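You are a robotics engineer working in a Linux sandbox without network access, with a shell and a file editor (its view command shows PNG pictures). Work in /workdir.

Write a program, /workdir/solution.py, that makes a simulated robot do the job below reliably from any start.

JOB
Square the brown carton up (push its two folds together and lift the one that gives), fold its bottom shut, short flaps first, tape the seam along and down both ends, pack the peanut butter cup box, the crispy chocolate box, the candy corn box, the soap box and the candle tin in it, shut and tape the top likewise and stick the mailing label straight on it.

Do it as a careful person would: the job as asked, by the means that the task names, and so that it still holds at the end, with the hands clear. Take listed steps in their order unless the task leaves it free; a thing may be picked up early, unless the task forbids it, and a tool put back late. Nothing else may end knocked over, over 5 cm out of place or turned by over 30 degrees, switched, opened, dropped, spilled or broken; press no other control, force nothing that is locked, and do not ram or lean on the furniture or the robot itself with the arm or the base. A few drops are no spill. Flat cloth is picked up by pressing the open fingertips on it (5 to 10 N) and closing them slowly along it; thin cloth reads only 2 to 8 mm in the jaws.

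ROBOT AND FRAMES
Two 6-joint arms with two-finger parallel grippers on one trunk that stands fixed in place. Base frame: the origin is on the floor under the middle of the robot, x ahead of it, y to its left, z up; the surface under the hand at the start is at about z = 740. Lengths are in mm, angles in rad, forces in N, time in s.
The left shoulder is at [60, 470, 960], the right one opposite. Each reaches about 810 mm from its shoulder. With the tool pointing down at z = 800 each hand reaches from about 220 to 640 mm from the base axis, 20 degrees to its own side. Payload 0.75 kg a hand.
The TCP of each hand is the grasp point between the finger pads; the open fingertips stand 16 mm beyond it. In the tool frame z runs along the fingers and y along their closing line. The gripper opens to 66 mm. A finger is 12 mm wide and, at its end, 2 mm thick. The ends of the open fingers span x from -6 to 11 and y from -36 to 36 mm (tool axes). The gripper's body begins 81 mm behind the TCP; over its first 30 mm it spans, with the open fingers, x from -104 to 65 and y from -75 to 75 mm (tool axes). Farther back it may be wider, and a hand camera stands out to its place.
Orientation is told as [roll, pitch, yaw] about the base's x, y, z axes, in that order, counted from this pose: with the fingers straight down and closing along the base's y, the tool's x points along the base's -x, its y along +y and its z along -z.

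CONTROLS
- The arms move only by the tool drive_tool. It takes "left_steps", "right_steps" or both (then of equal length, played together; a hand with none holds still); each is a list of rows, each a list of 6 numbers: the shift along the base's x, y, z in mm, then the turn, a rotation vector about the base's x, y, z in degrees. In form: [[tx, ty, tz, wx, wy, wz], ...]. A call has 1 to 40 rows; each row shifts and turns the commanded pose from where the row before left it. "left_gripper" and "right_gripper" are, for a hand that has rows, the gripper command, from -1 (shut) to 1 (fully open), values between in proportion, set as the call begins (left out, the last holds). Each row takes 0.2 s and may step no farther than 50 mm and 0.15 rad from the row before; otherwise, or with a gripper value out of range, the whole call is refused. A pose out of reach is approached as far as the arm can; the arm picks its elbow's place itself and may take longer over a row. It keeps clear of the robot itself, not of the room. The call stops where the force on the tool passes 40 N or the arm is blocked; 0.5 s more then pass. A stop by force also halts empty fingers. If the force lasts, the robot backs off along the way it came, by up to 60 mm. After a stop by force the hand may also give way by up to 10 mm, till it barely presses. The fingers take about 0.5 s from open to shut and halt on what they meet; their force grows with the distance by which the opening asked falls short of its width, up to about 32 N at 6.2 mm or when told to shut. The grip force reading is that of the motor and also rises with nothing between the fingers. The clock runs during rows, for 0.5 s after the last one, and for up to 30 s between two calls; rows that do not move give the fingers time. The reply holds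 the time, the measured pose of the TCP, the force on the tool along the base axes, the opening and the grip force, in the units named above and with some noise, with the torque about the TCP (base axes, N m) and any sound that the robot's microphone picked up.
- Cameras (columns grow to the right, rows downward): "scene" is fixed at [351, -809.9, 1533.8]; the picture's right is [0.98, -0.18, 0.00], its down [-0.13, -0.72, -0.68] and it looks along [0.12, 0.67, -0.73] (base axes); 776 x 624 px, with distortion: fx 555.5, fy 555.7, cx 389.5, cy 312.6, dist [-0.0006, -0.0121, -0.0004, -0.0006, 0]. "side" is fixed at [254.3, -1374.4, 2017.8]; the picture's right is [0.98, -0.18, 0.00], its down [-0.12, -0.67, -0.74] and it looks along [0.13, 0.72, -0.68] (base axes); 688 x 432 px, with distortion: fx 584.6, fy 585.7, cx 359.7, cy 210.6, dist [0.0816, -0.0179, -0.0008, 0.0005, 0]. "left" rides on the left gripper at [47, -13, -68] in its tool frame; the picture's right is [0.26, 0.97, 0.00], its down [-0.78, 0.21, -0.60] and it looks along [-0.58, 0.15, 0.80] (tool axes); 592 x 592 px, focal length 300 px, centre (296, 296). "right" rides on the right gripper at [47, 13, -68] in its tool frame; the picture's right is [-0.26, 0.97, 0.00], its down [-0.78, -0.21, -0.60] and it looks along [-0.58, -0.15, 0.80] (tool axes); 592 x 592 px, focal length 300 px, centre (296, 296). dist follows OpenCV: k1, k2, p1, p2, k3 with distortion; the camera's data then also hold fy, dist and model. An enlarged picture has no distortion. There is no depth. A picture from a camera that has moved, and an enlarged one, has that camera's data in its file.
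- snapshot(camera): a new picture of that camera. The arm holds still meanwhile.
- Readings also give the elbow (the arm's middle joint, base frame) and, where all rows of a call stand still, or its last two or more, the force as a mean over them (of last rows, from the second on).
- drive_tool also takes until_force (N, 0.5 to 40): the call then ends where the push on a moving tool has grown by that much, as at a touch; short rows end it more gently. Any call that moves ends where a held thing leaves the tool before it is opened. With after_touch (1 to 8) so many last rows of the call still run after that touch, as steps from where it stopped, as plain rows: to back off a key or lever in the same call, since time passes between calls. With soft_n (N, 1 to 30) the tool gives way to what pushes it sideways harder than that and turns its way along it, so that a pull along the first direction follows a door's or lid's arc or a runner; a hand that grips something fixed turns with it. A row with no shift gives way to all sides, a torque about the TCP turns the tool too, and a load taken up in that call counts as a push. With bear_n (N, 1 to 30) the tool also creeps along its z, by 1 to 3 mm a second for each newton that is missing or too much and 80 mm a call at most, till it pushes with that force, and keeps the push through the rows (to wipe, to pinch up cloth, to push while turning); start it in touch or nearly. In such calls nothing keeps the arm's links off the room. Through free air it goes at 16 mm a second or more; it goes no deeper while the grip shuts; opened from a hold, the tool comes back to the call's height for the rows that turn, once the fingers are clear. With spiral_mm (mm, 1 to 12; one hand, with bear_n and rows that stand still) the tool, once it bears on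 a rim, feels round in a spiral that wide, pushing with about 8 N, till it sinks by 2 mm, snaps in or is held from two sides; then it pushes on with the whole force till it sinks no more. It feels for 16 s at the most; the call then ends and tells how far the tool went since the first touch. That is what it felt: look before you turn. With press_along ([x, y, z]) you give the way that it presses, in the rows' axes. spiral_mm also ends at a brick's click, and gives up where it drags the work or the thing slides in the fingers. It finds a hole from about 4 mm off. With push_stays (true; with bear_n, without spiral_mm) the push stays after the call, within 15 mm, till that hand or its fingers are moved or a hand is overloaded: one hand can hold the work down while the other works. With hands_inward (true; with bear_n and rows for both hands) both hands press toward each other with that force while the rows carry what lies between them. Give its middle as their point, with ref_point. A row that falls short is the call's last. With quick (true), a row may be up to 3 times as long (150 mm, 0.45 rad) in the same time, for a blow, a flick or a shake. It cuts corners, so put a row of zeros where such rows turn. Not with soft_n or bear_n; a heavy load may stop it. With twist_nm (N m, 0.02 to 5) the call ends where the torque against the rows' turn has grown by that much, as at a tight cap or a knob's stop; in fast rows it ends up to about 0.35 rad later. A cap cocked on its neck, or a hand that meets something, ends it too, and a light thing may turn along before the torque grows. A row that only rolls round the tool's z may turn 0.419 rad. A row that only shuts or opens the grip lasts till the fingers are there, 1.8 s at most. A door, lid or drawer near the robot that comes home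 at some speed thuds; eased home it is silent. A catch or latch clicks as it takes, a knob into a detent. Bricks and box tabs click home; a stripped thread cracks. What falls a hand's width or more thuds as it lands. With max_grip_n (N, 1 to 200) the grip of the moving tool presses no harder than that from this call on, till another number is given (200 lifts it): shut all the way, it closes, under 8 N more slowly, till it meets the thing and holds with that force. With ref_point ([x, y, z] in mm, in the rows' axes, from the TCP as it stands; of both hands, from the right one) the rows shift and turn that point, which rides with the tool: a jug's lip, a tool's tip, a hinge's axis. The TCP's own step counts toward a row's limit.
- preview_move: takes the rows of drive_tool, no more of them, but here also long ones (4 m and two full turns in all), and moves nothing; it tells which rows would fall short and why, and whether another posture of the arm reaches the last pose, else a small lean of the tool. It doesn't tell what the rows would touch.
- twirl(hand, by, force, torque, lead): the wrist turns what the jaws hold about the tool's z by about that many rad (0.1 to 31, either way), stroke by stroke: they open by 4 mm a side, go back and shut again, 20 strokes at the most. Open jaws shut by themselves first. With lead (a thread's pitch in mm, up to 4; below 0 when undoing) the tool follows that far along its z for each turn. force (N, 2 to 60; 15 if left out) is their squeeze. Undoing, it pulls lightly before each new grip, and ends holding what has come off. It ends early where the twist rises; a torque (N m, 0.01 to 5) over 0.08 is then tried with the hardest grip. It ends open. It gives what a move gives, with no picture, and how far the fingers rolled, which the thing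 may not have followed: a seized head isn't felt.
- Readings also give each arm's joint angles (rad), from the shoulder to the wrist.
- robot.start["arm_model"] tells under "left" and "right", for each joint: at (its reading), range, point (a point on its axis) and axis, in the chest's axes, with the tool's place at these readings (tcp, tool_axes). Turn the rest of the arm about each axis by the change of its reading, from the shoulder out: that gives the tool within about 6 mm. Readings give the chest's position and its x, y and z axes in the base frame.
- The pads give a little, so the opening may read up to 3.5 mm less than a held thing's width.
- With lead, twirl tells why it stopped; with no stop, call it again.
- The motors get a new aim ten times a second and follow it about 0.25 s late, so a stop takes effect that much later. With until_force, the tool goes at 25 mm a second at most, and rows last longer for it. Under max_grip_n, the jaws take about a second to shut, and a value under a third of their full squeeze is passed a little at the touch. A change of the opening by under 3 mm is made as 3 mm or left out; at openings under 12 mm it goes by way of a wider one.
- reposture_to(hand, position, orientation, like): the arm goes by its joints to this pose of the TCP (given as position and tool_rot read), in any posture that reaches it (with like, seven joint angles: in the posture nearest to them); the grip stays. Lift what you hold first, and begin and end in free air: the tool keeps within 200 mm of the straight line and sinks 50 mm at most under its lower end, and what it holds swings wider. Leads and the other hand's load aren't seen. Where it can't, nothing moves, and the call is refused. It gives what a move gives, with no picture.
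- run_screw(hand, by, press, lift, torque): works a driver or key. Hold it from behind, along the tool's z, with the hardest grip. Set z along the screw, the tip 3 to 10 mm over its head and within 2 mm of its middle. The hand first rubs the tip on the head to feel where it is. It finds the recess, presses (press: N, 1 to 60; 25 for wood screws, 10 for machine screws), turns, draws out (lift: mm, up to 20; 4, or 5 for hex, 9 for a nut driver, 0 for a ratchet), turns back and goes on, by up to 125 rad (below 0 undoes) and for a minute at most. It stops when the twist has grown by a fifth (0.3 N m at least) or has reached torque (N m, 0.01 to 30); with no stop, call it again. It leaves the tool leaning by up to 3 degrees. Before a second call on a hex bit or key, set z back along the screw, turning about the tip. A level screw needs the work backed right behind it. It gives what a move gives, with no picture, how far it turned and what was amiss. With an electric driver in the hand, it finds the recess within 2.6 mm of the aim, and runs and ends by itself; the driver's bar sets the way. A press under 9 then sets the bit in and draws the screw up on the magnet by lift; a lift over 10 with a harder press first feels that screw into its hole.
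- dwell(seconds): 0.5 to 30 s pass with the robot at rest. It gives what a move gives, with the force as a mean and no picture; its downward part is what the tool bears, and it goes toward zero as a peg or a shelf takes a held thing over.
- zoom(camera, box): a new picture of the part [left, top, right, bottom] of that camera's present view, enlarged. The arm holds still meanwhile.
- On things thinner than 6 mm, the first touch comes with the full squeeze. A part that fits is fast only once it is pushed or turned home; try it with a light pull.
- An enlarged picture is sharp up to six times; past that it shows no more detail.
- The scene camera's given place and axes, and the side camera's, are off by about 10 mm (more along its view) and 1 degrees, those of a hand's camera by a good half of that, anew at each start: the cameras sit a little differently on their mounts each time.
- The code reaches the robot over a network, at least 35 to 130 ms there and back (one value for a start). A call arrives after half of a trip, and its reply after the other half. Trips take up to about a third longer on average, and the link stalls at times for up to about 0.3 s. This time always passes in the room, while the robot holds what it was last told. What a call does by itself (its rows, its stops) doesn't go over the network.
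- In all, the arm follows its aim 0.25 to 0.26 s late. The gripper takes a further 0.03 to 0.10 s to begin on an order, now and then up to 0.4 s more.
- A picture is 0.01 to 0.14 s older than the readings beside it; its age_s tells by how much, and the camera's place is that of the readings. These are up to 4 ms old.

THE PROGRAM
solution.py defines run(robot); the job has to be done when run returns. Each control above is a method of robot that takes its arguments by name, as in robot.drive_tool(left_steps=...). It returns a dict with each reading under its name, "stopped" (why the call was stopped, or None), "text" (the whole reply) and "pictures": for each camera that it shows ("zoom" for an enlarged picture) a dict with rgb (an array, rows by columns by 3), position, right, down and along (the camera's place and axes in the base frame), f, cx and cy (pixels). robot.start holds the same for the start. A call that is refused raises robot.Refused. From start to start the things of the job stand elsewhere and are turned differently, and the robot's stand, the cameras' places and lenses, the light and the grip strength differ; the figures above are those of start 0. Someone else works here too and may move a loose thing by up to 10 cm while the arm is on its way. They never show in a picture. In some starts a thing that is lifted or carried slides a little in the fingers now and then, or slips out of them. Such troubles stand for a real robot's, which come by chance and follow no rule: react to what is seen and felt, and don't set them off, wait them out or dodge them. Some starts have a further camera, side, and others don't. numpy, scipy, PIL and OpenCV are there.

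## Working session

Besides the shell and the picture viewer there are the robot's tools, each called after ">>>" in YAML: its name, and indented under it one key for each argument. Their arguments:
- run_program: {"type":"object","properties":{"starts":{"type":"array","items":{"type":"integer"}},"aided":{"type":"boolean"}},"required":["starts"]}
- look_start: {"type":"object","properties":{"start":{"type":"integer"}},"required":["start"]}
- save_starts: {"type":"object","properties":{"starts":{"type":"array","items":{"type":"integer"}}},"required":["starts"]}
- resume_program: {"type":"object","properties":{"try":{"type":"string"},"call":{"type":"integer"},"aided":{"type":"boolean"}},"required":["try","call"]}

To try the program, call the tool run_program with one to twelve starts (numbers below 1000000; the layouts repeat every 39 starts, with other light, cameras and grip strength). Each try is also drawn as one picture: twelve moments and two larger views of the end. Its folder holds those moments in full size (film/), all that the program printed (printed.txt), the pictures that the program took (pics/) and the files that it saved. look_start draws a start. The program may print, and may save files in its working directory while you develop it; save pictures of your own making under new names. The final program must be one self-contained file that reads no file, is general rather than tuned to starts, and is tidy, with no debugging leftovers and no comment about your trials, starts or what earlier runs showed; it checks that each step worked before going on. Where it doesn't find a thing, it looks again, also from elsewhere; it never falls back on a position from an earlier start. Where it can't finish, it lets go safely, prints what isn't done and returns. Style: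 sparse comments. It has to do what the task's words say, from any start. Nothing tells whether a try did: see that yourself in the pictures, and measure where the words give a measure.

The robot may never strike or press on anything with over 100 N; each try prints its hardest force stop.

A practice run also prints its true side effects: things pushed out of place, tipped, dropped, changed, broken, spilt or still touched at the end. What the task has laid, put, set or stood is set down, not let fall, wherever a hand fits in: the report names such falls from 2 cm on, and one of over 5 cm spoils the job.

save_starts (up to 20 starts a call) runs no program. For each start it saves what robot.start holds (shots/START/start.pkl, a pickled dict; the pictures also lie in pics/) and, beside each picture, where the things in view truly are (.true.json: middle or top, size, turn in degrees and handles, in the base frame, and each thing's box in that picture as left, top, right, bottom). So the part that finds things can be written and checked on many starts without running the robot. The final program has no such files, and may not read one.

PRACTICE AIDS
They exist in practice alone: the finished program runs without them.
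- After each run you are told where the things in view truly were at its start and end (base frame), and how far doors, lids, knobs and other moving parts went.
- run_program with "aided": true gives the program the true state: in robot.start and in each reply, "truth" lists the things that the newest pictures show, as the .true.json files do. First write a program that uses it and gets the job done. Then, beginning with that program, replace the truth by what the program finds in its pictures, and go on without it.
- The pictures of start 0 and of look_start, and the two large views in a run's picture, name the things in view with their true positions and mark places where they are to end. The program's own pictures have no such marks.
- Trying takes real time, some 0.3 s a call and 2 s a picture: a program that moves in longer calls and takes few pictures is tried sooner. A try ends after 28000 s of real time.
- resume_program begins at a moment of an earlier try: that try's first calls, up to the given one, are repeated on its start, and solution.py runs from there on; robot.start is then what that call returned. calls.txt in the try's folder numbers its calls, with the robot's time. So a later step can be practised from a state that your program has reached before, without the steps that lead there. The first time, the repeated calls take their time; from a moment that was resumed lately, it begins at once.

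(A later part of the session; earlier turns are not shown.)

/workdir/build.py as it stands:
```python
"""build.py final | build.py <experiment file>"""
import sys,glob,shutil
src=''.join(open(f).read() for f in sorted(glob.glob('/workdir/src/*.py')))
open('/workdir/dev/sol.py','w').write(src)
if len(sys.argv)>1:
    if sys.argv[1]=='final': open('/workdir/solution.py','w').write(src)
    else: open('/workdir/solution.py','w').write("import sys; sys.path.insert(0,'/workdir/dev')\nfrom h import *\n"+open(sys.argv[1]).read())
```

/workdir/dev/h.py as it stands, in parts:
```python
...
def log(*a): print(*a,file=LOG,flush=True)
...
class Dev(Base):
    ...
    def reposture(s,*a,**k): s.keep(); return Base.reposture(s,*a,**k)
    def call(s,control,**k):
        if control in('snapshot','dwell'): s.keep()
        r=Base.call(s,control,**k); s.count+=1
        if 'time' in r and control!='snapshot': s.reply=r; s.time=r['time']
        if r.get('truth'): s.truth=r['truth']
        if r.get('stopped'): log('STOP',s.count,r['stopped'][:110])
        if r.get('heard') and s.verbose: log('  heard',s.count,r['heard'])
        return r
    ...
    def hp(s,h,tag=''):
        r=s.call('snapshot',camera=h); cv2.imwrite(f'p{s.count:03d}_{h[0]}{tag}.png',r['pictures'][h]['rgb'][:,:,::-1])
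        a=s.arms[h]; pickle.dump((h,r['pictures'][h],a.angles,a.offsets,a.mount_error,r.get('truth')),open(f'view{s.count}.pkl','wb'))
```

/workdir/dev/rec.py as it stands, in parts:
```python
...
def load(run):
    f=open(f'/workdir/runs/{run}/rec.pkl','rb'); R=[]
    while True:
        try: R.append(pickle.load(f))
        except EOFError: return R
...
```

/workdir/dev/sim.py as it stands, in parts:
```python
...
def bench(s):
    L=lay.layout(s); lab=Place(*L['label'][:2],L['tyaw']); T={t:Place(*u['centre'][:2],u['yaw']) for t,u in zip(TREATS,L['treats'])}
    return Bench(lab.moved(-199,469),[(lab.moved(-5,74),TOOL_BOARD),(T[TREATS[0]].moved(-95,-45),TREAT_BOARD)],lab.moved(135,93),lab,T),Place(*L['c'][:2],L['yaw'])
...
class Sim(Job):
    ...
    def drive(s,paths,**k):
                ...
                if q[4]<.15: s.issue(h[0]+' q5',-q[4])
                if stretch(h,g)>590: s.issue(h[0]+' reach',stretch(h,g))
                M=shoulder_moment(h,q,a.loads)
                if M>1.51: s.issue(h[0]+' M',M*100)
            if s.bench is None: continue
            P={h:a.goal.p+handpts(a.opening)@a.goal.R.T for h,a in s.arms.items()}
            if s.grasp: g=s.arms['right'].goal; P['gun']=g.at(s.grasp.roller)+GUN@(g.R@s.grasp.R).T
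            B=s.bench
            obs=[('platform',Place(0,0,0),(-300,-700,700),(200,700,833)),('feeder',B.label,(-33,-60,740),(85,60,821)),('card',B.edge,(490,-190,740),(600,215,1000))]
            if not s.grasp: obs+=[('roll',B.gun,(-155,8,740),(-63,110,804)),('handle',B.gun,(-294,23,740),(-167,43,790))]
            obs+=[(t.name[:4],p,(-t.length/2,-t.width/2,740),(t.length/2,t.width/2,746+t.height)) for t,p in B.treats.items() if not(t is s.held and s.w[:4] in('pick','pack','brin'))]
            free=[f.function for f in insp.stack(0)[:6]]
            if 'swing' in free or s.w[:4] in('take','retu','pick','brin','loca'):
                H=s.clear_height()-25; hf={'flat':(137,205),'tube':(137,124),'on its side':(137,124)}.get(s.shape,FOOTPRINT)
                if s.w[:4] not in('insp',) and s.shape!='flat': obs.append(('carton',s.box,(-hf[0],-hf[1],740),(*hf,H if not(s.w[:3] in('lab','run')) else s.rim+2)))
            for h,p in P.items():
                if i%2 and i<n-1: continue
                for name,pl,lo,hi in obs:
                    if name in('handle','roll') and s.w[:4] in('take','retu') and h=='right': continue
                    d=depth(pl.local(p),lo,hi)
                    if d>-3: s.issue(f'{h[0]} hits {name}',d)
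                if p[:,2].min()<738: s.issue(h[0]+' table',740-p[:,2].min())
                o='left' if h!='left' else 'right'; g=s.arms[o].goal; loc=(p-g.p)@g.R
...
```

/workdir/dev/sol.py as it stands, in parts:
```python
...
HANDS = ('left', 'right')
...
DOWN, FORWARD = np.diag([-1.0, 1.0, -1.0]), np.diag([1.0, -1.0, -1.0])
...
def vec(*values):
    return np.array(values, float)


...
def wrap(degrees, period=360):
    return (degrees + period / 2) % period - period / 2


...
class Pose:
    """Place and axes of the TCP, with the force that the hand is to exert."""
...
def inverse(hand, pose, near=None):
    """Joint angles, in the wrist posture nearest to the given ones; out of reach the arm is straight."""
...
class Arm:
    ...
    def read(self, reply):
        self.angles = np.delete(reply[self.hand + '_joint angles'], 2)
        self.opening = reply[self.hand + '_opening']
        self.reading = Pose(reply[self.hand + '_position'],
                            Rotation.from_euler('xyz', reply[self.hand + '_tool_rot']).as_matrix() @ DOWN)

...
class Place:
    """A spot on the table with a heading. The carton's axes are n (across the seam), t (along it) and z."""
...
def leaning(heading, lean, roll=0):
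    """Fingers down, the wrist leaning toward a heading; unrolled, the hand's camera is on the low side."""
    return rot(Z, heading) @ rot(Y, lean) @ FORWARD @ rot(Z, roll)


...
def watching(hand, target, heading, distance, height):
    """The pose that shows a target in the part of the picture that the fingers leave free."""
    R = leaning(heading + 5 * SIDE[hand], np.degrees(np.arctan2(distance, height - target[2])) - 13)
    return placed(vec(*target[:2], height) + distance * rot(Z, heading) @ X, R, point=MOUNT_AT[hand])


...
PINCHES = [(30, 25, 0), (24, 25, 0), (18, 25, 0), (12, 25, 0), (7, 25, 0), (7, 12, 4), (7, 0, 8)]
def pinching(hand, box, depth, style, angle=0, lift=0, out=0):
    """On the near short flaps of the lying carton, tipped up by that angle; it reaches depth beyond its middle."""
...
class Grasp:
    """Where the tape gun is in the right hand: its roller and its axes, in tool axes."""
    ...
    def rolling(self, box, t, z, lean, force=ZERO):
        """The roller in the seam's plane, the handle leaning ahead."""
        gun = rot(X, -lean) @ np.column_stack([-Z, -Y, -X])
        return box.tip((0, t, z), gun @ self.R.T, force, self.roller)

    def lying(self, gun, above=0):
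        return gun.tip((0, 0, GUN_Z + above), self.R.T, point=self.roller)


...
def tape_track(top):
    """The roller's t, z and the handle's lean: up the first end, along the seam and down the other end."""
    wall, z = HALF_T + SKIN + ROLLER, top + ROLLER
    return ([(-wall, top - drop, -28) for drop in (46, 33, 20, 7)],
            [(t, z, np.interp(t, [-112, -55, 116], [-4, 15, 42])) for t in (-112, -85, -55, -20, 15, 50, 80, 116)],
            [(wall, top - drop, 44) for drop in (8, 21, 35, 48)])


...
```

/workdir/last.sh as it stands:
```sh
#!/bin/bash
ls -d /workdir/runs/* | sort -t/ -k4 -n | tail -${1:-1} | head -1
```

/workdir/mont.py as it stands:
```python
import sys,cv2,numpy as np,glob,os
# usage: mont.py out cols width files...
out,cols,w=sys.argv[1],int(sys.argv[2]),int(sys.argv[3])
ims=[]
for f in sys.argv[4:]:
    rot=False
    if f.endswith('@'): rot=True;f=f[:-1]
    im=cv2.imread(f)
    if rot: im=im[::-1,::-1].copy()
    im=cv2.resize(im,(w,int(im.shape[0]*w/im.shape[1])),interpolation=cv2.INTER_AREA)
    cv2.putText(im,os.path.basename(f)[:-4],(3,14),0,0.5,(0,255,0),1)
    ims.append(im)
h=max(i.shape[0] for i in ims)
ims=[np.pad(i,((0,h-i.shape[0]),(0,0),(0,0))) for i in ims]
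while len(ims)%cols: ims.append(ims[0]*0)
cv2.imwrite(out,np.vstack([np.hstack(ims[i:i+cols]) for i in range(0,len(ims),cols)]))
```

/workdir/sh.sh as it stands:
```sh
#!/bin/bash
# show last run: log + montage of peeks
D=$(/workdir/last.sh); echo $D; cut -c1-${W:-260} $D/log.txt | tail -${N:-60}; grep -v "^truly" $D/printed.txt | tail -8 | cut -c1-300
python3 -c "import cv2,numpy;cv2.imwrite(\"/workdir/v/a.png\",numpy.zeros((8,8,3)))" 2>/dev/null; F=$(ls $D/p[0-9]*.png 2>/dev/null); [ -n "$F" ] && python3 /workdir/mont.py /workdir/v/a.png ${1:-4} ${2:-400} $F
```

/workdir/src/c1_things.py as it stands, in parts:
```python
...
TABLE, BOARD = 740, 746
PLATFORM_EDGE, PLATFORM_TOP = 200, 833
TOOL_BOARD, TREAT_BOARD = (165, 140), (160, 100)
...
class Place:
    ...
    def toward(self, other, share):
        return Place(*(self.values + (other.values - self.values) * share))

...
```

```bash
cd /workdir && sed -i "s/if s.w\[:4\] not in('insp',) and s.shape!='flat':/if s.w[:4] not in('insp',) and s.shape!='flat' and len(paths)+(s.w[:4]!='fold')>1:/" dev/sim.py && time python3 dev/sim.py -v | cut -c1-220
```

```text
0 t=850 calls=368 pics=74 cpu=4 (444.6, -60.7) turned -16.0 slide(465.6, -56.5) -4.6 up(429.7, -0.4) -0.9 twist(445.3, -39.6) 46.1 twist(429.7, -0.4) -0.9 tip_o(425.0, 52.1) 0.0 up(406.8, 52.1) 1.3 twist(420.6, -31.5) 47
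1 t=846 calls=358 pics=73 cpu=3 (417.4, 20.3) turned 16.0 slide(433.3, 28.2) 6.5 up(385.0, 0.0) 0.0 twist(385.0, 0.0) 54.0 twist(385.0, 0.0) 0.0 tip_o(425.0, 17.8) 0.0 up(370.1, 17.8) 2.3 twist(384.2, 0.0) 53.2
2 t=876 calls=358 pics=71 cpu=4 (424.3, -82.1) turned -12.0 up(385.0, 0.0) 0.0 twist(385.0, 0.0) 54.0 twist(385.0, 0.0) 0.0 tip_o(425.0, 17.8) 0.0 up(370.1, 17.8) 2.3 twist(384.2, 0.0) 53.2
3 t=881 calls=378 pics=75 cpu=4 (449.6, -0.4) turned -7.0 slide(408.8, 7.1) -0.9 up(385.0, 0.0) 0.0 twist(395.1, -0.2) 52.6 twist(385.0, 0.0) 0.0 tip_o(425.0, 17.8) 0.0 up(370.1, 17.8) 2.3 twist(384.2, 0.0) 53.2
4 t=841 calls=358 pics=73 cpu=4 (389.0, 40.0) turned 0.0 slide(411.6, 34.8) 3.0 up(385.0, 0.0) 0.0 twist(385.0, 0.0) 54.0 twist(385.0, 0.0) 0.0 tip_o(425.0, 17.8) 0.0 up(370.1, 17.8) 2.3 twist(384.2, 0.0) 53.2
5 t=820 calls=350 pics=71 cpu=3 (395.0, 82.9) turned 15.0 up(385.0, 0.0) 0.0 twist(385.0, 0.0) 54.0 twist(385.0, 0.0) 0.0 tip_o(425.0, 17.8) 0.0 up(370.1, 17.8) 2.3 twist(384.2, 0.0) 53.2
6 t=875 calls=378 pics=75 cpu=5 (478.6, -47.9) turned -3.0 slide(508.9, -17.5) 0.5 up(472.5, 7.0) -1.9 twist(476.8, -53.9) 58.9 twist(472.5, 7.0) -1.9 tip_o(468.9, 52.3) -1.6 up(441.3, 88.7) -7.8 twist(469.3, -79.9) 40.3
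7 t=847 calls=359 pics=73 cpu=3 (422.3, -36.0) turned 9.0 slide(434.6, -33.5) 7.0 up(385.0, 0.0) 0.0 twist(385.0, 0.0) 54.0 twist(385.0, 0.0) 0.0 tip_o(425.0, 17.8) 0.0 up(370.1, 17.8) 2.3 twist(384.2, 0.0) 53.2
8 t=850 calls=367 pics=74 cpu=3 (345.8, 16.6) turned -11.0 slide(348.8, 18.1) -4.4 up(385.0, 0.0) 0.0 twist(385.0, 0.0) 54.0 twist(385.0, 0.0) 0.0 tip_o(425.0, 17.8) 0.0 up(370.1, 17.8) 2.3 twist(384.2, 0.0) 53.2
9 t=904 calls=373 pics=74 cpu=4 (410.9, 14.1) turned -20.0 slide(412.4, -11.2) -2.9 up(385.0, 0.0) 0.0 twist(385.0, 0.0) 54.0 twist(385.0, 0.0) 0.0 tip_o(425.0, 17.8) 0.0 up(370.1, 17.8) 2.3 twist(384.2, 0.0) 53.2
10 t=861 calls=359 pics=73 cpu=4 (393.6, -31.7) turned -5.0 slide(472.3, -20.8) -6.6 up(385.0, 0.0) 0.0 twist(387.5, 0.0) 53.8 twist(385.0, 0.0) 0.0 tip_o(425.0, 17.8) 0.0 up(370.1, 17.8) 2.3 twist(384.2, 0.0) 53.2
11 t=826 calls=351 pics=71 cpu=3 (488.0, -7.9) turned 2.0 up(385.0, 0.0) 0.0 twist(402.3, -4.6) 51.6 twist(385.0, 0.0) 0.0 tip_o(425.0, 17.8) 0.0 up(370.1, 17.8) 2.3 twist(384.2, 0.0) 53.2
12 t=841 calls=357 pics=73 cpu=4 (388.8, 33.8) turned 8.0 slide(496.9, 34.4) 9.3 up(409.5, 0.0) 0.0 twist(409.0, -10.0) 50.8 twist(409.5, 0.0) 0.0 tip_o(425.0, 28.0) 0.0 up(384.4, 28.0) 3.4 twist(394.5, -8.5) 51.7
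13 t=886 calls=379 pics=75 cpu=4 (456.2, -55.7) turned -10.0 slide(472.3, -23.2) -6.0 up(385.0, 0.0) 0.0 twist(385.0, 0.0) 54.0 twist(385.0, 0.0) 0.0 tip_o(425.0, 17.8) 0.0 up(370.1, 17.8) 2.3 twist(384.2, 0.0) 53.2
14 t=835 calls=358 pics=73 cpu=4 (400.3, -34.0) turned 9.0 slide(455.1, -27.4) 12.1 up(414.2, 0.0) 0.0 twist(429.5, -25.2) 48.2 twist(414.2, 0.0) 0.0 tip_o(425.0, 30.6) 0.0 up(386.2, 30.6) 2.5 twist(404.6, -18.7) 49.7
15 t=856 calls=359 pics=73 cpu=3 (422.6, 20.5) turned 14.0 slide(424.8, 41.4) 14.9 up(385.0, 0.0) 0.0 twist(385.0, 0.0) 54.0 twist(385.0, 0.0) 0.0 tip_o(425.0, 17.8) 0.0 up(370.1, 17.8) 2.3 twist(384.2, 0.0) 53.2
16 t=833 calls=351 pics=71 cpu=3 (439.0, -10.0) turned 0.0 up(385.0, 0.0) 0.0 twist(392.0, -0.5) 53.1 twist(385.0, 0.0) 0.0 tip_o(425.0, 17.8) 0.0 up(370.1, 17.8) 2.3 twist(384.2, 0.0) 53.2
17 t=870 calls=379 pics=75 cpu=4 (389.0, -10.0) turned 0.0 slide(411.6, -10.0) 0.1 up(385.0, 0.0) 0.0 twist(385.0, 0.0) 54.0 twist(385.0, 0.0) 0.0 tip_o(425.0, 17.8) 0.0 up(370.1, 17.8) 2.3 twist(384.2, 0.0) 53.2
18 t=889 calls=388 pics=76 cpu=4 (418.8, -10.2) turned 8.0 slide(436.7, -2.1) 6.0 up(385.0, 0.0) 0.0 twist(385.0, 0.0) 54.0 twist(385.0, 0.0) 0.0 tip_o(425.0, 17.8) 0.0 up(370.1, 17.8) 2.3 twist(384.2, 0.0) 53.2
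19 t=862 calls=369 pics=74 cpu=3 (328.6, 26.6) turned -7.0 slide(346.4, 22.0) -3.3 up(385.0, 0.0) 0.0 twist(385.0, 0.0) 54.0 twist(385.0, 0.0) 0.0 tip_o(425.0, 17.8) 0.0 up(370.1, 17.8) 2.3 twist(384.2, 0.0) 53.2
20 t=847 calls=359 pics=73 cpu=4 (468.6, -70.9) turned -3.0 slide(467.4, -66.6) -0.5 up(406.7, -0.2) -0.6 twist(425.6, -22.7) 48.7 twist(406.7, -0.2) -0.6 tip_o(425.0, 26.9) 0.0 up(380.4, 26.9) 1.7 twist(400.8, -12.8) 51
21 t=858 calls=367 pics=74 cpu=4 (386.6, 63.3) turned 24.0 slide(437.5, 56.9) 21.7 up(385.0, 0.0) 0.0 twist(393.8, -2.4) 52.9 twist(385.0, 0.0) 0.0 tip_o(425.0, 17.8) 0.0 up(370.1, 17.8) 2.3 twist(384.2, 0.0) 53.2
22 t=865 calls=367 pics=75 cpu=4 (393.5, 32.4) turned -30.0 slide(384.5, 32.8) -18.0 slide(347.3, 69.4) -11.7 up(385.0, 0.0) 0.0 twist(385.0, 0.0) 54.0 twist(385.0, 0.0) 0.0 tip_o(425.0, 17.8) 0.0 up(370.1, 17.8) 2.3 twi
23 t=850 calls=359 pics=73 cpu=4 (462.0, -38.9) turned -2.0 slide(470.2, -2.5) -0.1 up(385.0, 0.0) 0.0 twist(385.0, 0.0) 54.0 twist(385.0, 0.0) 0.0 tip_o(425.0, 17.8) 0.0 up(370.1, 17.8) 2.3 twist(384.2, 0.0) 53.2
24 t=834 calls=351 pics=71 cpu=4 (439.0, -10.0) turned 0.0 up(385.0, 0.0) 0.0 twist(392.0, -0.5) 53.1 twist(385.0, 0.0) 0.0 tip_o(425.0, 17.8) 0.0 up(370.1, 17.8) 2.3 twist(384.2, 0.0) 53.2
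25 t=852 calls=368 pics=74 cpu=4 (411.6, -45.5) turned 14.0 slide(404.9, -24.5) 7.4 up(385.0, 0.0) 0.0 twist(396.6, -1.7) 52.4 twist(385.0, 0.0) 0.0 tip_o(425.0, 17.8) 0.0 up(370.1, 17.8) 2.3 twist(384.2, 0.0) 53.2
26 t=847 calls=357 pics=73 cpu=4 (442.4, 79.3) turned 5.0 slide(449.7, 93.8) 14.3 up(385.0, 0.0) 0.0 twist(359.1, 28.1) 56.9 twist(385.0, 0.0) 0.0 tip_o(425.0, 19.4) 0.0 up(368.8, 19.4) 0.0 twist(358.4, 19.0) 56.4
27 t=868 calls=369 pics=74 cpu=4 (429.7, 13.6) turned -26.0 slide(497.0, -7.6) -5.7 up(385.0, 0.0) 0.0 twist(385.0, 0.0) 54.0 twist(385.0, 0.0) 0.0 tip_o(425.0, 17.8) 0.0 up(370.1, 17.8) 2.3 twist(384.2, 0.0) 53.2
28 t=845 calls=359 pics=73 cpu=4 (371.6, 130.6) turned -7.0 slide(460.2, 128.7) 2.8 up(383.8, 32.8) 2.6 twist(350.0, 45.5) 58.6 twist(383.8, 32.8) 2.6 tip_o(425.1, 35.4) 0.2 up(385.8, 33.1) 2.7 twist(348.1, 43.4) 58.5
29 t=844 calls=361 pics=72 cpu=3 (439.0, -10.0) turned 0.0 up(385.0, 0.0) 0.0 twist(392.0, -0.5) 53.1 twist(385.0, 0.0) 0.0 tip_o(425.0, 17.8) 0.0 up(370.1, 17.8) 2.3 twist(384.2, 0.0) 53.2
30 t=839 calls=351 pics=71 cpu=3 (439.0, -10.0) turned 0.0 up(385.0, 0.0) 0.0 twist(392.0, -0.5) 53.1 twist(385.0, 0.0) 0.0 tip_o(425.0, 17.8) 0.0 up(370.1, 17.8) 2.3 twist(384.2, 0.0) 53.2
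31 t=863 calls=369 pics=74 cpu=4 (432.1, 28.5) turned -6.0 slide(488.2, 12.4) -1.9 up(385.0, 0.0) 0.0 twist(385.0, 0.0) 54.0 twist(385.0, 0.0) 0.0 tip_o(425.0, 17.8) 0.0 up(370.1, 17.8) 2.3 twist(384.2, 0.0) 53.2
32 t=845 calls=359 pics=73 cpu=4 (434.8, -57.4) turned -11.0 slide(428.1, -36.8) -10.0 up(385.0, 0.0) 0.0 twist(385.0, 0.0) 54.0 twist(385.0, 0.0) 0.0 tip_o(425.0, 17.8) 0.0 up(370.1, 17.8) 2.3 twist(384.2, 0.0) 53.2
33 t=845 calls=357 pics=73 cpu=4 (400.2, -11.8) turned -22.0 slide(485.5, 10.8) 5.1 up(406.1, -0.8) -0.8 twist(412.7, -12.7) 50.3 twist(406.1, -0.8) -0.8 tip_o(425.0, 28.2) 0.0 up(380.0, 28.2) 0.3 twist(387.9, -3.9) 52.5
34 t=845 calls=359 pics=73 cpu=4 (398.6, 73.3) turned 24.0 slide(409.1, 99.6) 21.1 up(385.0, 0.0) 0.0 twist(372.7, 14.5) 55.3 twist(385.0, 0.0) 0.0 tip_o(425.0, 17.8) 0.0 up(370.1, 17.8) 2.3 twist(369.2, 8.7) 54.6
35 t=864 calls=367 pics=75 cpu=4 (489.0, 90.0) turned 0.0 slide(459.7, 112.1) 0.5 slide(461.6, 117.0) 1.5 up(425.0, 0.0) 0.0 twist(428.6, -4.8) 49.5 twist(425.0, 0.0) 0.0 tip_o(425.0, 35.1) 0.0 up(393.1, 35.1) 4.7 twist(
36 t=848 calls=360 pics=73 cpu=4 (389.0, 140.0) turned 0.0 slide(413.4, 121.4) 1.6 up(385.0, 30.7) 0.0 twist(350.8, 44.4) 58.5 twist(385.0, 30.7) 0.0 tip_o(425.0, 31.7) 0.0 up(378.2, 31.7) -0.4 twist(349.0, 42.3) 58.4
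37 t=844 calls=358 pics=73 cpu=3 (389.0, 40.0) turned 0.0 slide(411.6, 34.8) 3.0 up(385.0, 0.0) 0.0 twist(385.0, 0.0) 54.0 twist(385.0, 0.0) 0.0 tip_o(425.0, 17.8) 0.0 up(370.1, 17.8) 2.3 twist(384.2, 0.0) 53.2
38 t=876 calls=379 pics=75 cpu=4 (413.0, -48.1) turned 15.0 slide(476.4, -15.8) 23.5 up(385.0, 0.0) 0.0 twist(385.0, 0.0) 54.0 twist(385.0, 0.0) 0.0 tip_o(425.0, 17.8) 0.0 up(370.1, 17.8) 2.3 twist(384.2, 0.0) 53.2
bring_nearer:upr l hits card 1 18:-0.772
bring_nearer:upr l q5 2 18:0.0469 13:-0.0912
inspect:bot r limit6 2 9:0.0858 2:-0.0247
inspect:upr l limit2 1 6:-0.0426
inspect:upr l reach 1 6:613
inspect:upr r limit6 2 9:0.0853 2:-0.0614
label:upr l limit2 1 6:-0.00711
label:upr l reach 1 6:630
label:upr r hits platform 3 26:-0.0742 33:-1.93 12:-2.44
locate:upr l reach 3 18:605 13:605 3:593
pack:upr l hits card 2 19:13.1 34:12.1
pick:upr l hits card 4 19:16.5 34:15.8 38:0.617 18:-0.968
pick:upr l hits carton 2 20:1.54 2:-0.971
pick:upr l reach 3 18:605 13:604 3:590
return_gun:bot g hits carton 2 9:7.5 2:0.236
return_gun:bot r M 1 6:157
return_gun:bot r hits platform 6 37:2.26 36:2.26 26:2.26 17:2.26 4:2.26 5:-2.72
return_gun:bot r jump 6 2:1.12 13:0.52 27:0.407 7:0.37 20:0.359 38:0.356
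return_gun:bot r limit6 2 9:0.103 2:-0.0613
return_gun:bot r q5 5 9:0.147 2:-0.0423 13:-0.0985 27:-0.128 38:-0.149
return_gun:bot r reach 1 6:614
return_gun:upr g hits carton 1 9:-0.14
return_gun:upr r hits platform 6 37:2.26 36:2.26 26:2.26 17:2.26 4:2.26 5:-2.72
return_gun:upr r jump 6 2:1.12 13:0.52 27:0.407 7:0.37 20:0.359 38:0.356
return_gun:upr r limit6 2 9:0.103 2:-0.0613
return_gun:upr r q5 5 9:0.147 2:-0.0423 13:-0.0985 27:-0.128 38:-0.149
roll_along_wall:bot r M 4 6:166 35:152 28:151 36:151
roll_along_wall:bot r reach 1 6:632
roll_along_wall:upr r M 2 28:152 36:152
run_tape:bot g hits feeder 2 28:-0.463 35:-0.516
run_tape:bot g hits other hand 7 0:11.4 14:8.98 35:7.7 20:6.61 6:0.831 33:-2.61 12:-5.28
run_tape:bot l hits other hand 1 0:-3.89
run_tape:bot l reach 2 0:595 35:591
run_tape:bot r M 4 6:166 35:153 28:153 36:152
run_tape:bot r hits other hand 1 0:-4.7
run_tape:bot r limit6 1 9:0.00265
run_tape:bot r reach 1 6:635
run_tape:upr g hits feeder 22 6:36.7 35:32.6 28:15.3 34:13.3 3:13 36:10.2 26:10.2
run_tape:upr g hits other hand 4 6:10.2 0:7.98 14:-3.56 35:-4.82
run_tape:upr g hits platform 2 28:2.29 36:1.19
run_tape:upr l hits other hand 1 6:8.48
run_tape:upr l jump 38 28:0.44 36:0.437 26:0.394 34:0.368 38:0.348 37:0.348 32:0.348
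run_tape:upr l reach 1 6:591
run_tape:upr r M 2 28:153 36:152
run_tape:upr r hits other hand 1 6:12.6
run_tape:upr r limit6 1 9:0.00205
slide_flat:fla r hits roll 1 23:-2.69
slide_flat:fla r q5 1 22:-0.0606
square_up:fla r hits roll 25 36:7.81 28:7.02 3:2.92 32:0.732 26:0.313 38:-2.32 37:-2.32
take_gun:bot r hits platform 10 37:10.2 4:10.2 36:10.2 17:10.2 26:9.65 5:4.64 21:0.999
take_gun:bot r jump 10 2:1.36 13:0.67 27:0.508 7:0.468 20:0.453 38:0.443 0:0.372
take_gun:bot r limit4 1 2:-0.0481
take_gun:bot r limit6 1 9:0.111
take_gun:bot r q5 3 9:0.396 2:-0.0565 13:-0.133
take_gun:upr r hits platform 10 37:10.2 36:10.2 17:10.2 4:10.2 26:9.65 5:4.64 21:0.999
take_gun:upr r jump 10 2:1.36 13:0.67 27:0.508 7:0.468 20:0.453 38:0.443 0:0.372
take_gun:upr r limit4 1 2:-0.0481
take_gun:upr r limit6 1 9:0.111
take_gun:upr r q5 3 9:0.396 2:-0.0565 13:-0.133
tip_up:on  l hits carton 30 26:-1.63 38:-1.63 37:-1.63 34:-1.63 32:-1.63 31:-1.63 30:-1.63
tip_up:on  l hits platform 9 0:31.8 35:20.2 28:20.2 36:9.44 33:9.44 20:9.44 14:9.44
tip_up:on  r hits carton 32 38:-1.84 37:-1.84 34:-1.84 32:-1.84 31:-1.84 30:-1.84 29:-1.84
tip_up:on  r hits platform 9 0:31.8 35:20.2 28:20.2 6:12 36:9.44 33:9.44 20:9.44
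tip_up:tub l hits carton 11 38:3.96 34:2.98 21:2.73 14:0.0187 25:-0.14 5:-0.757 15:-2.15
tip_up:tub l hits platform 32 36:34.5 14:33.2 19:20.7 5:20.7 34:20.7 8:18.5 21:18.5
tip_up:tub l limit6 6 36:0.336 28:0.305 35:0.285 22:0.254 8:-0.0298 19:-0.0332
tip_up:tub r hits carton 26 22:6.42 8:4.49 36:3.66 19:3.64 32:3.35 35:2.62 28:1.51
tip_up:tub r hits platform 33 36:33.2 22:20.7 19:20.7 8:20.7 0:12 37:11.8 25:11.8
tip_up:tub r limit2 3 22:-0.0559 28:-0.0576 35:-0.0756
real	2m22.498s
user	2m21.941s
sys	0m0.577s
```

```bash
cd /workdir && cat > exp/e2.py <<'E'
def run(robot):
    b=Dev(robot)
    def probe(tag,h,P,d,n=30):
        b.reposture(h,P)
        r=robot.preview_move(**{h+'_steps':[list(d)+[0,0,0]]*n})
        log(tag,P.p,d,'|',r['text'][:420].replace('\n',' / '))
    for tilt in (7,18,30):
        probe(f'pinch{tilt}','right',Pose(vec(430,-130,853),leaning(180,90-tilt)),(-8,0,0))
    probe('pinch7 above','right',Pose(vec(280,-130,960),leaning(180,83)),(0,0,-5))
    g=Grasp(0).lying(Place(640,-330,0),120)
    probe('gun far','right',g+(-120*X+30*Z),(0,0,-5))
    probe('gun near','right',g+(-160*X+30*Z),(0,0,-5))
    probe('down','right',Pose(vec(150,-100,950),DOWN),(0,0,-5))
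    b.reposture('right',Pose(vec(330,-150,900),leaning(-90,0)))
    b.reposture('left',watching('left',vec(330,-150,980),90,260,990)); b.hp('left')
    b.reposture('left',watching('left',vec(200,-50,833),60,200,1040)); b.hp('left')
    b.reposture('left',watching('left',vec(200,-50,833),100,260,960)); b.hp('left')
E
python3 - <<'E'
p='/workdir/dev/h.py'; s=open(p).read()
s=s.replace("if r.get('stopped'): log","if r.get('stopped'): log")
open(p,'w').write(s)
E
python3 build.py exp/e2.py
```

```text
(no output)
```

>>> run_program:
  starts: [35]
  aided: true

```text
start 35: the program ran to its end; ended at 24 s after 21 calls; force stops 0; side effects: none; picture: runs/066_start35/film.png
truly, at the start (base frame, mm): brown carton middle [489.0, 175.0, 742.0], turned -90.0 degrees; peanut butter cup box middle [438.0, 590.0, 760.0], turned 101.0 degrees; brown carton inside top [444.0, 175.0, 828.0], turned -90.0 degrees; crispy chocolate box middle [529.0, 609.0, 759.0], turned 103.0 degrees; candy corn box middle [465.0, 458.0, 761.0], turned 98.0 degrees; soap box middle [555.0, 481.0, 761.0], turned 101.0 degrees; candle tin middle [536.0, 383.0, 764.0], turned 11.0 degrees; mailing label middle [514.0, -369.0, 821.0], turned -90.0 degrees; brown carton back bottom flap middle [395.0, 5.0, 752.0], turned to 0.0 degrees (shut 90.0, open 0.0); brown carton right bottom flap middle [399.0, -30.0, 745.0], turned to -0.0 degrees (shut 90.0, open 0.0); brown carton front bottom flap middle [395.0, 175.0, 742.0], turned to 0.0 degrees (shut 90.0, open 0.0); brown carton left bottom flap middle [399.0, 210.0, 749.0], turned to 0.0 degrees (shut 90.0, open 0.0); brown carton back wall middle [489.0, 5.0, 752.0], turned to 178.0 degrees (shut 90.0, open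 0.0); brown carton right wall middle [489.0, -30.0, 745.0], turned to 2.0 degrees (shut 90.0, open 0.0); brown carton left wall middle [489.0, 210.0, 749.0], turned to 2.0 degrees (shut 90.0, open 0.0); brown carton back top flap middle [583.0, 5.0, 752.0], turned to 0.0 degrees (shut 90.0, open 0.0)
truly, at the end (base frame, mm): brown carton middle [489.0, 175.0, 742.0], turned -90.0 degrees; peanut butter cup box middle [438.0, 590.0, 760.0], turned 101.0 degrees; brown carton inside top [444.0, 175.0, 828.0], turned -90.0 degrees; crispy chocolate box middle [529.0, 609.0, 759.0], turned 103.0 degrees; candy corn box middle [465.0, 458.0, 761.0], turned 98.0 degrees; soap box middle [555.0, 481.0, 761.0], turned 101.0 degrees; candle tin middle [536.0, 383.0, 764.0], turned 11.0 degrees; mailing label middle [514.0, -369.0, 821.0], turned -90.0 degrees; brown carton right bottom flap middle [399.0, -30.0, 745.0], turned to -0.0 degrees (shut 90.0, open 0.0); brown carton back bottom flap middle [395.0, 5.0, 752.0], turned to 0.0 degrees (shut 90.0, open 0.0); brown carton right wall middle [489.0, -30.0, 745.0], turned to 2.0 degrees (shut 90.0, open 0.0); black tape gun middle [507.0, -227.0, 775.0], turned 0.0 degrees; brown carton back wall middle [489.0, 5.0, 752.0], turned to 178.0 degrees (shut 90.0, open 0.0); tool board middle [509.0, -295.0, 743.0], turned -90.0 degrees; brown carton front bottom flap middle [395.0, 175.0, 742.0], turned to 0.0 degrees (shut 90.0, open 0.0); brown carton left bottom flap middle [399.0, 210.0, 749.0], turned to 0.0 degrees (shut 90.0, open 0.0)
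truly, parts that move: brown carton back bottom flap turns from 90 (shut) to 0 (open) degrees: 0 at the start, 0 to 0 on the way, 0 at the end; brown carton right bottom flap turns from 90 (shut) to 0 (open) degrees: -0 at the start, -0 to -0 on the way, -0 at the end; brown carton front bottom flap turns from 90 (shut) to 0 (open) degrees: 0 at the start, 0 to 0 on the way, 0 at the end; brown carton left bottom flap turns from 90 (shut) to 0 (open) degrees: 0 at the start, 0 to 0 on the way, 0 at the end; brown carton back wall turns from 90 (shut) to 0 (open) degrees: 178 at the start, 178 to 178 on the way, 178 at the end; brown carton right wall turns from 90 (shut) to 0 (open) degrees: 2 at the start, 2 to 2 on the way, 2 at the end; brown carton left wall turns from 90 (shut) to 0 (open) degrees: 2 at the start, 2 to 2 on the way, 2 at the end; brown carton back top flap turns from 90 (shut) to 0 (open) degrees: 0 at the start, 0 to 0 on the way, 0 at the end
```

```bash
cd /workdir && W=600 ./sh.sh 3 592
```

```text
/workdir/runs/066_start35
pinch7 [ 430. -130.  853.] (-8, 0, 0) | right hand would fall short: row 20, 21, 22, 23, 24, 25, 26, 27, 28, 29, 30 (row 20: the arm would meet the robot's body; short by 6.0 mm and 0.0 rad; no clear posture reaches the last pose from here; it does with the tool turned by [-0.035, 0.384, -0.367] rad about the base axes)
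pinch18 [ 430. -130.  853.] (-8, 0, 0) | right hand would fall short: row 20, 21, 22, 23, 24, 25, 26, 27, 28, 29, 30 (row 20: the arm would meet the robot's body; short by 8.0 mm and 0.0 rad; no clear posture reaches the last pose from here; it does with the tool turned by [-0.052, 0.192, -0.175] rad about the base axes)
pinch30 [ 430. -130.  853.] (-8, 0, 0) | every row is in reach
pinch7 above [ 280. -130.  960.] (0, 0, -5) | right hand would fall short: row 23, 24, 25, 26, 27, 28, 29, 30 (row 23: the arm would meet the robot's body; short by 4.0 mm and 0.0 rad; no clear posture reaches the last pose from here; it does with the tool turned by [-0.052, 0.384, -0.367] rad about the base axes)
gun far [ 336. -297.  916.] (0, 0, -5) | right hand would fall short: row 22, 23, 24, 25, 26, 27, 28, 29, 30 (row 22: the arm would meet the robot's body; short by 5.0 mm and 0.0 rad; no clear posture reaches the last pose from here; it does with the tool turned by [0.0, -0.262, 0.0] rad about the base axes)
gun near [ 296. -297.  916.] (0, 0, -5) | right hand would fall short: row 20, 21, 22, 23, 24, 25, 26, 27, 28, 29, 30 (row 20: the arm would meet the robot's body; short by 5.0 mm and 0.0 rad; no clear posture reaches the last pose from here; it does with the tool turned by [0.0, 0.524, 0.0] rad about the base axes)
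down [ 150. -100.  950.] (0, 0, -5) | right hand would fall short: row 22, 23, 24, 25, 26, 27, 28, 29, 30 (row 22: the arm would meet the robot's body; short by 5.0 mm and 0.0 rad; no clear posture reaches the last pose from here)
```

```bash
cd /workdir; sed -i 's/PLATFORM_EDGE, PLATFORM_TOP = 200, 833/PLATFORM_EDGE, PLATFORM_TOP = 182, 833/' src/c1_things.py; sed -i 's/(200,700,833)/(178,700,832)/' dev/sim.py; python3 build.py; cd dev; python3 - <<'E'
from sim import *
np.set_printoptions(precision=2)
for n in (16,9,2,13,27,7,20,0,19,34,12,33,36,6):
    B,f=bench(n); g=Grasp(0); print(n,B.gun,*[inverse('right',g.lying(B.gun,z))[3:] for z in (0,45,90,140)],'other',(lambda q:np.array([wrap(q[3]+np.pi,2*np.pi),-q[4],wrap(q[5]+np.pi,2*np.pi)]))(inverse('right',g.lying(B.gun))))
box=Place(392,0,53)
for top in (845,929):
  a,b,c=tape_track(top)
  print([inverse('right',Grasp().rolling(box,*p))[3:] for p in [(-205,top-20,-20),a[0],b[0],b[3],b[-1],c[-1]]])
for c in (Place(413,205,0),Place(440,75,0),Place(440,-10,0)):
  for h in HANDS: print(c,h,[inverse(h,pinching(h,c.toward(Place(385,30,0),a/90),137,PINCHES[1],a,18))[[1,3,4,5]] for a in (0,45,90)])
E
```

```text
16 (599.0, -376.0) turned 0.0 [-2.34  0.42 -0.35] [-1.99  0.33 -0.73] [-1.44  0.3  -1.3 ] [-0.91  0.38 -1.86] other [ 0.81 -0.42  2.79]
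9 (603.9, -338.6) turned 17.0 [3.14 0.4  0.  ] [3.14 0.22 0.  ] [3.12 0.04 0.02] [0.01 0.17 3.14] other [-0.   -0.4  -3.14]
2 (604.8, -419.9) turned 11.0 [3.01 0.43 0.05] [2.91 0.25 0.15] [2.27 0.07 0.8 ] [0.32 0.18 2.75] other [-0.14 -0.43 -3.09]
13 (596.7, -375.1) turned 8.0 [-2.81  0.42 -0.13] [-2.6   0.26 -0.35] [-1.81  0.14 -1.15] [-0.64  0.22 -2.35] other [ 0.33 -0.42  3.01]
27 (599.7, -357.1) turned 8.0 [-2.7   0.41 -0.19] [-2.43  0.26 -0.47] [-1.66  0.17 -1.26] [-0.73  0.26 -2.2 ] other [ 0.44 -0.41  2.95]
7 (580.2, -390.8) turned 4.0 [-2.67  0.47 -0.16] [-2.41  0.31 -0.44] [-1.71  0.21 -1.16] [-0.82  0.28 -2.08] other [ 0.47 -0.47  2.99]
20 (594.6, -471.1) turned -5.0 [-2.65  0.45 -0.18] [-2.38  0.3  -0.47] [-1.67  0.2  -1.2 ] [-0.81  0.28 -2.08] other [ 0.49 -0.45  2.96]
0 (609.0, -465.6) turned -6.0 [-2.54  0.41 -0.26] [-2.22  0.29 -0.6 ] [-1.55  0.23 -1.29] [-0.84  0.31 -2.02] other [ 0.6  -0.41  2.89]
19 (572.8, -319.0) turned 9.0 [-2.5   0.44 -0.24] [-2.19  0.32 -0.59] [-1.56  0.26 -1.24] [-0.89  0.34 -1.94] other [ 0.64 -0.44  2.9 ]
34 (564.8, -244.0) turned 10.0 [-2.07  0.43 -0.51] [-1.73  0.38 -0.88] [-1.31  0.39 -1.33] [-0.93  0.47 -1.74] other [ 1.07 -0.43  2.64]
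12 (550.4, -350.1) turned -12.0 [-1.59  0.56 -0.62] [-1.35  0.58 -0.9 ] [-1.13  0.63 -1.17] [-0.93  0.72 -1.42] other [ 1.55 -0.56  2.52]
33 (550.3, -396.5) turned -11.0 [-1.89  0.53 -0.44] [-1.59  0.5  -0.78] [-1.26  0.53 -1.15] [-0.97  0.62 -1.49] other [ 1.26 -0.53  2.71]
36 (549.0, -226.0) turned 0.0 [-1.48  0.54 -0.8 ] [-1.27  0.57 -1.04] [-1.08  0.62 -1.28] [-0.9   0.72 -1.5 ] other [ 1.66 -0.54  2.34]
6 (649.6, -396.7) turned -8.0 [-1.88  0.38 -0.73] [-1.54  0.36 -1.09] [-1.18  0.39 -1.48] [-0.87  0.48 -1.82] other [ 1.26 -0.38  2.41]
[array([ 1.15,  0.81, -1.09]), array([ 1.36,  0.77, -1.21]), array([ 0.93,  0.42, -1.01]), array([-1.08,  0.36,  0.82]), array([-1.3 ,  0.95,  0.84]), array([-1.38,  0.97,  0.97])]
[array([ 0.97,  0.93, -0.81]), array([ 1.16,  0.84, -0.92]), array([ 0.61,  0.61, -0.64]), array([-0.66,  0.53,  0.35]), array([-1.14,  1.03,  0.56]), array([-1.25,  1.03,  0.72])]
(413.0, 205.0) turned 0.0 left [array([ 0.09, -1.93,  1.05,  2.88]), array([-0.1 , -0.29,  1.1 ,  0.9 ]), array([0.74, 0.27, 2.01, 0.7 ])]
(413.0, 205.0) turned 0.0 right [array([ 0.97, -1.22,  1.3 ,  1.89]), array([ 0.6 , -0.33,  1.48,  1.12]), array([0.98, 0.33, 2.18, 0.86])]
(440.0, 75.0) turned 0.0 left [array([ 0.31, -1.67,  1.04,  2.6 ]), array([ 0.08, -0.31,  1.16,  0.99]), array([0.74, 0.27, 2.01, 0.7 ])]
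(440.0, 75.0) turned 0.0 right [array([ 0.61, -1.41,  1.12,  2.26]), array([ 0.38, -0.32,  1.33,  1.09]), array([0.98, 0.33, 2.18, 0.86])]
(440.0, -10.0) turned 0.0 left [array([ 0.47, -1.51,  1.08,  2.41]), array([ 0.2 , -0.32,  1.22,  1.04]), array([0.74, 0.27, 2.01, 0.7 ])]
(440.0, -10.0) turned 0.0 right [array([ 0.43, -1.55,  1.07,  2.46]), array([ 0.25, -0.32,  1.25,  1.06]), array([0.98, 0.33, 2.18, 0.86])]
```

```bash
cd /workdir && python3 - <<'E'
import pickle,glob,sys
sys.path.insert(0,'dev')
from sol import *
for f in glob.glob('runs/06[56]*/view*.pkl'):
    d=pickle.load(open(f,'rb'))
    for t in d[-1] or []:
        if 'leaf' in t['name']: print(f,t)
E
python3 mont.py v/a.png 3 520 runs/066_start35/p0*.png
```

```text
runs/065_start16/view520.pkl {'name': 'carton leaflet', 'centre': [829.0, -10.0, 873.0], 'size': [420.0, 193.0, 265.0], 'yaw': -90.0, 'tilt': 0, 'foot_top_z': [740.0, 1005.0]}
runs/065_start16/view536.pkl {'name': 'carton leaflet', 'centre': [829.0, -10.0, 873.0], 'size': [420.0, 193.0, 265.0], 'yaw': -90.0, 'tilt': 0, 'foot_top_z': [740.0, 1005.0]}
```

View /workdir/v/a.png

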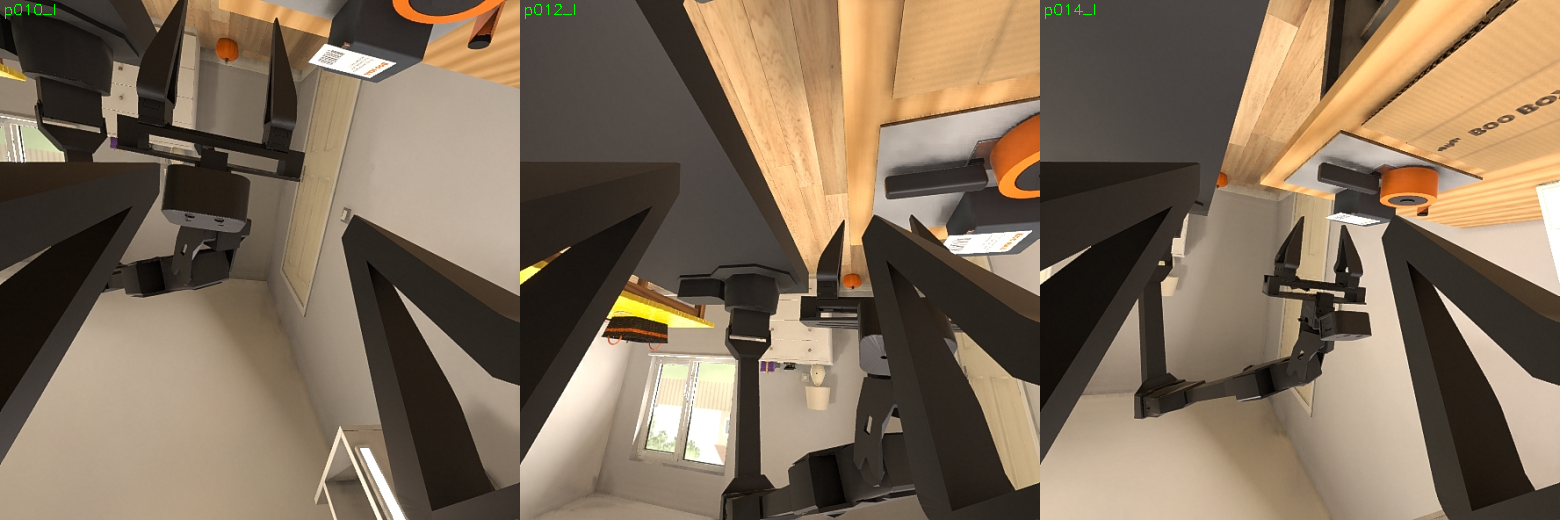

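```bash
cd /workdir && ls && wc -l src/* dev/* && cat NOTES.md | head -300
```

```text
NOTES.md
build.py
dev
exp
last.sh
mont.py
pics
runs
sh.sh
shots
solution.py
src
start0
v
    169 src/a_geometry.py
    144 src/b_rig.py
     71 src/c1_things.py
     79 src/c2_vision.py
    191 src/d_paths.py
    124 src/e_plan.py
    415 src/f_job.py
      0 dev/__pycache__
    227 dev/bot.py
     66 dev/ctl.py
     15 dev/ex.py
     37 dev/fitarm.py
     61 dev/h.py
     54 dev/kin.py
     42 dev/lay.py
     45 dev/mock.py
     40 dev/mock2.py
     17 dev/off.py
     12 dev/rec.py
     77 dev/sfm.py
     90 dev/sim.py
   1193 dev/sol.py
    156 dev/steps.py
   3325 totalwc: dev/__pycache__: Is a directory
```

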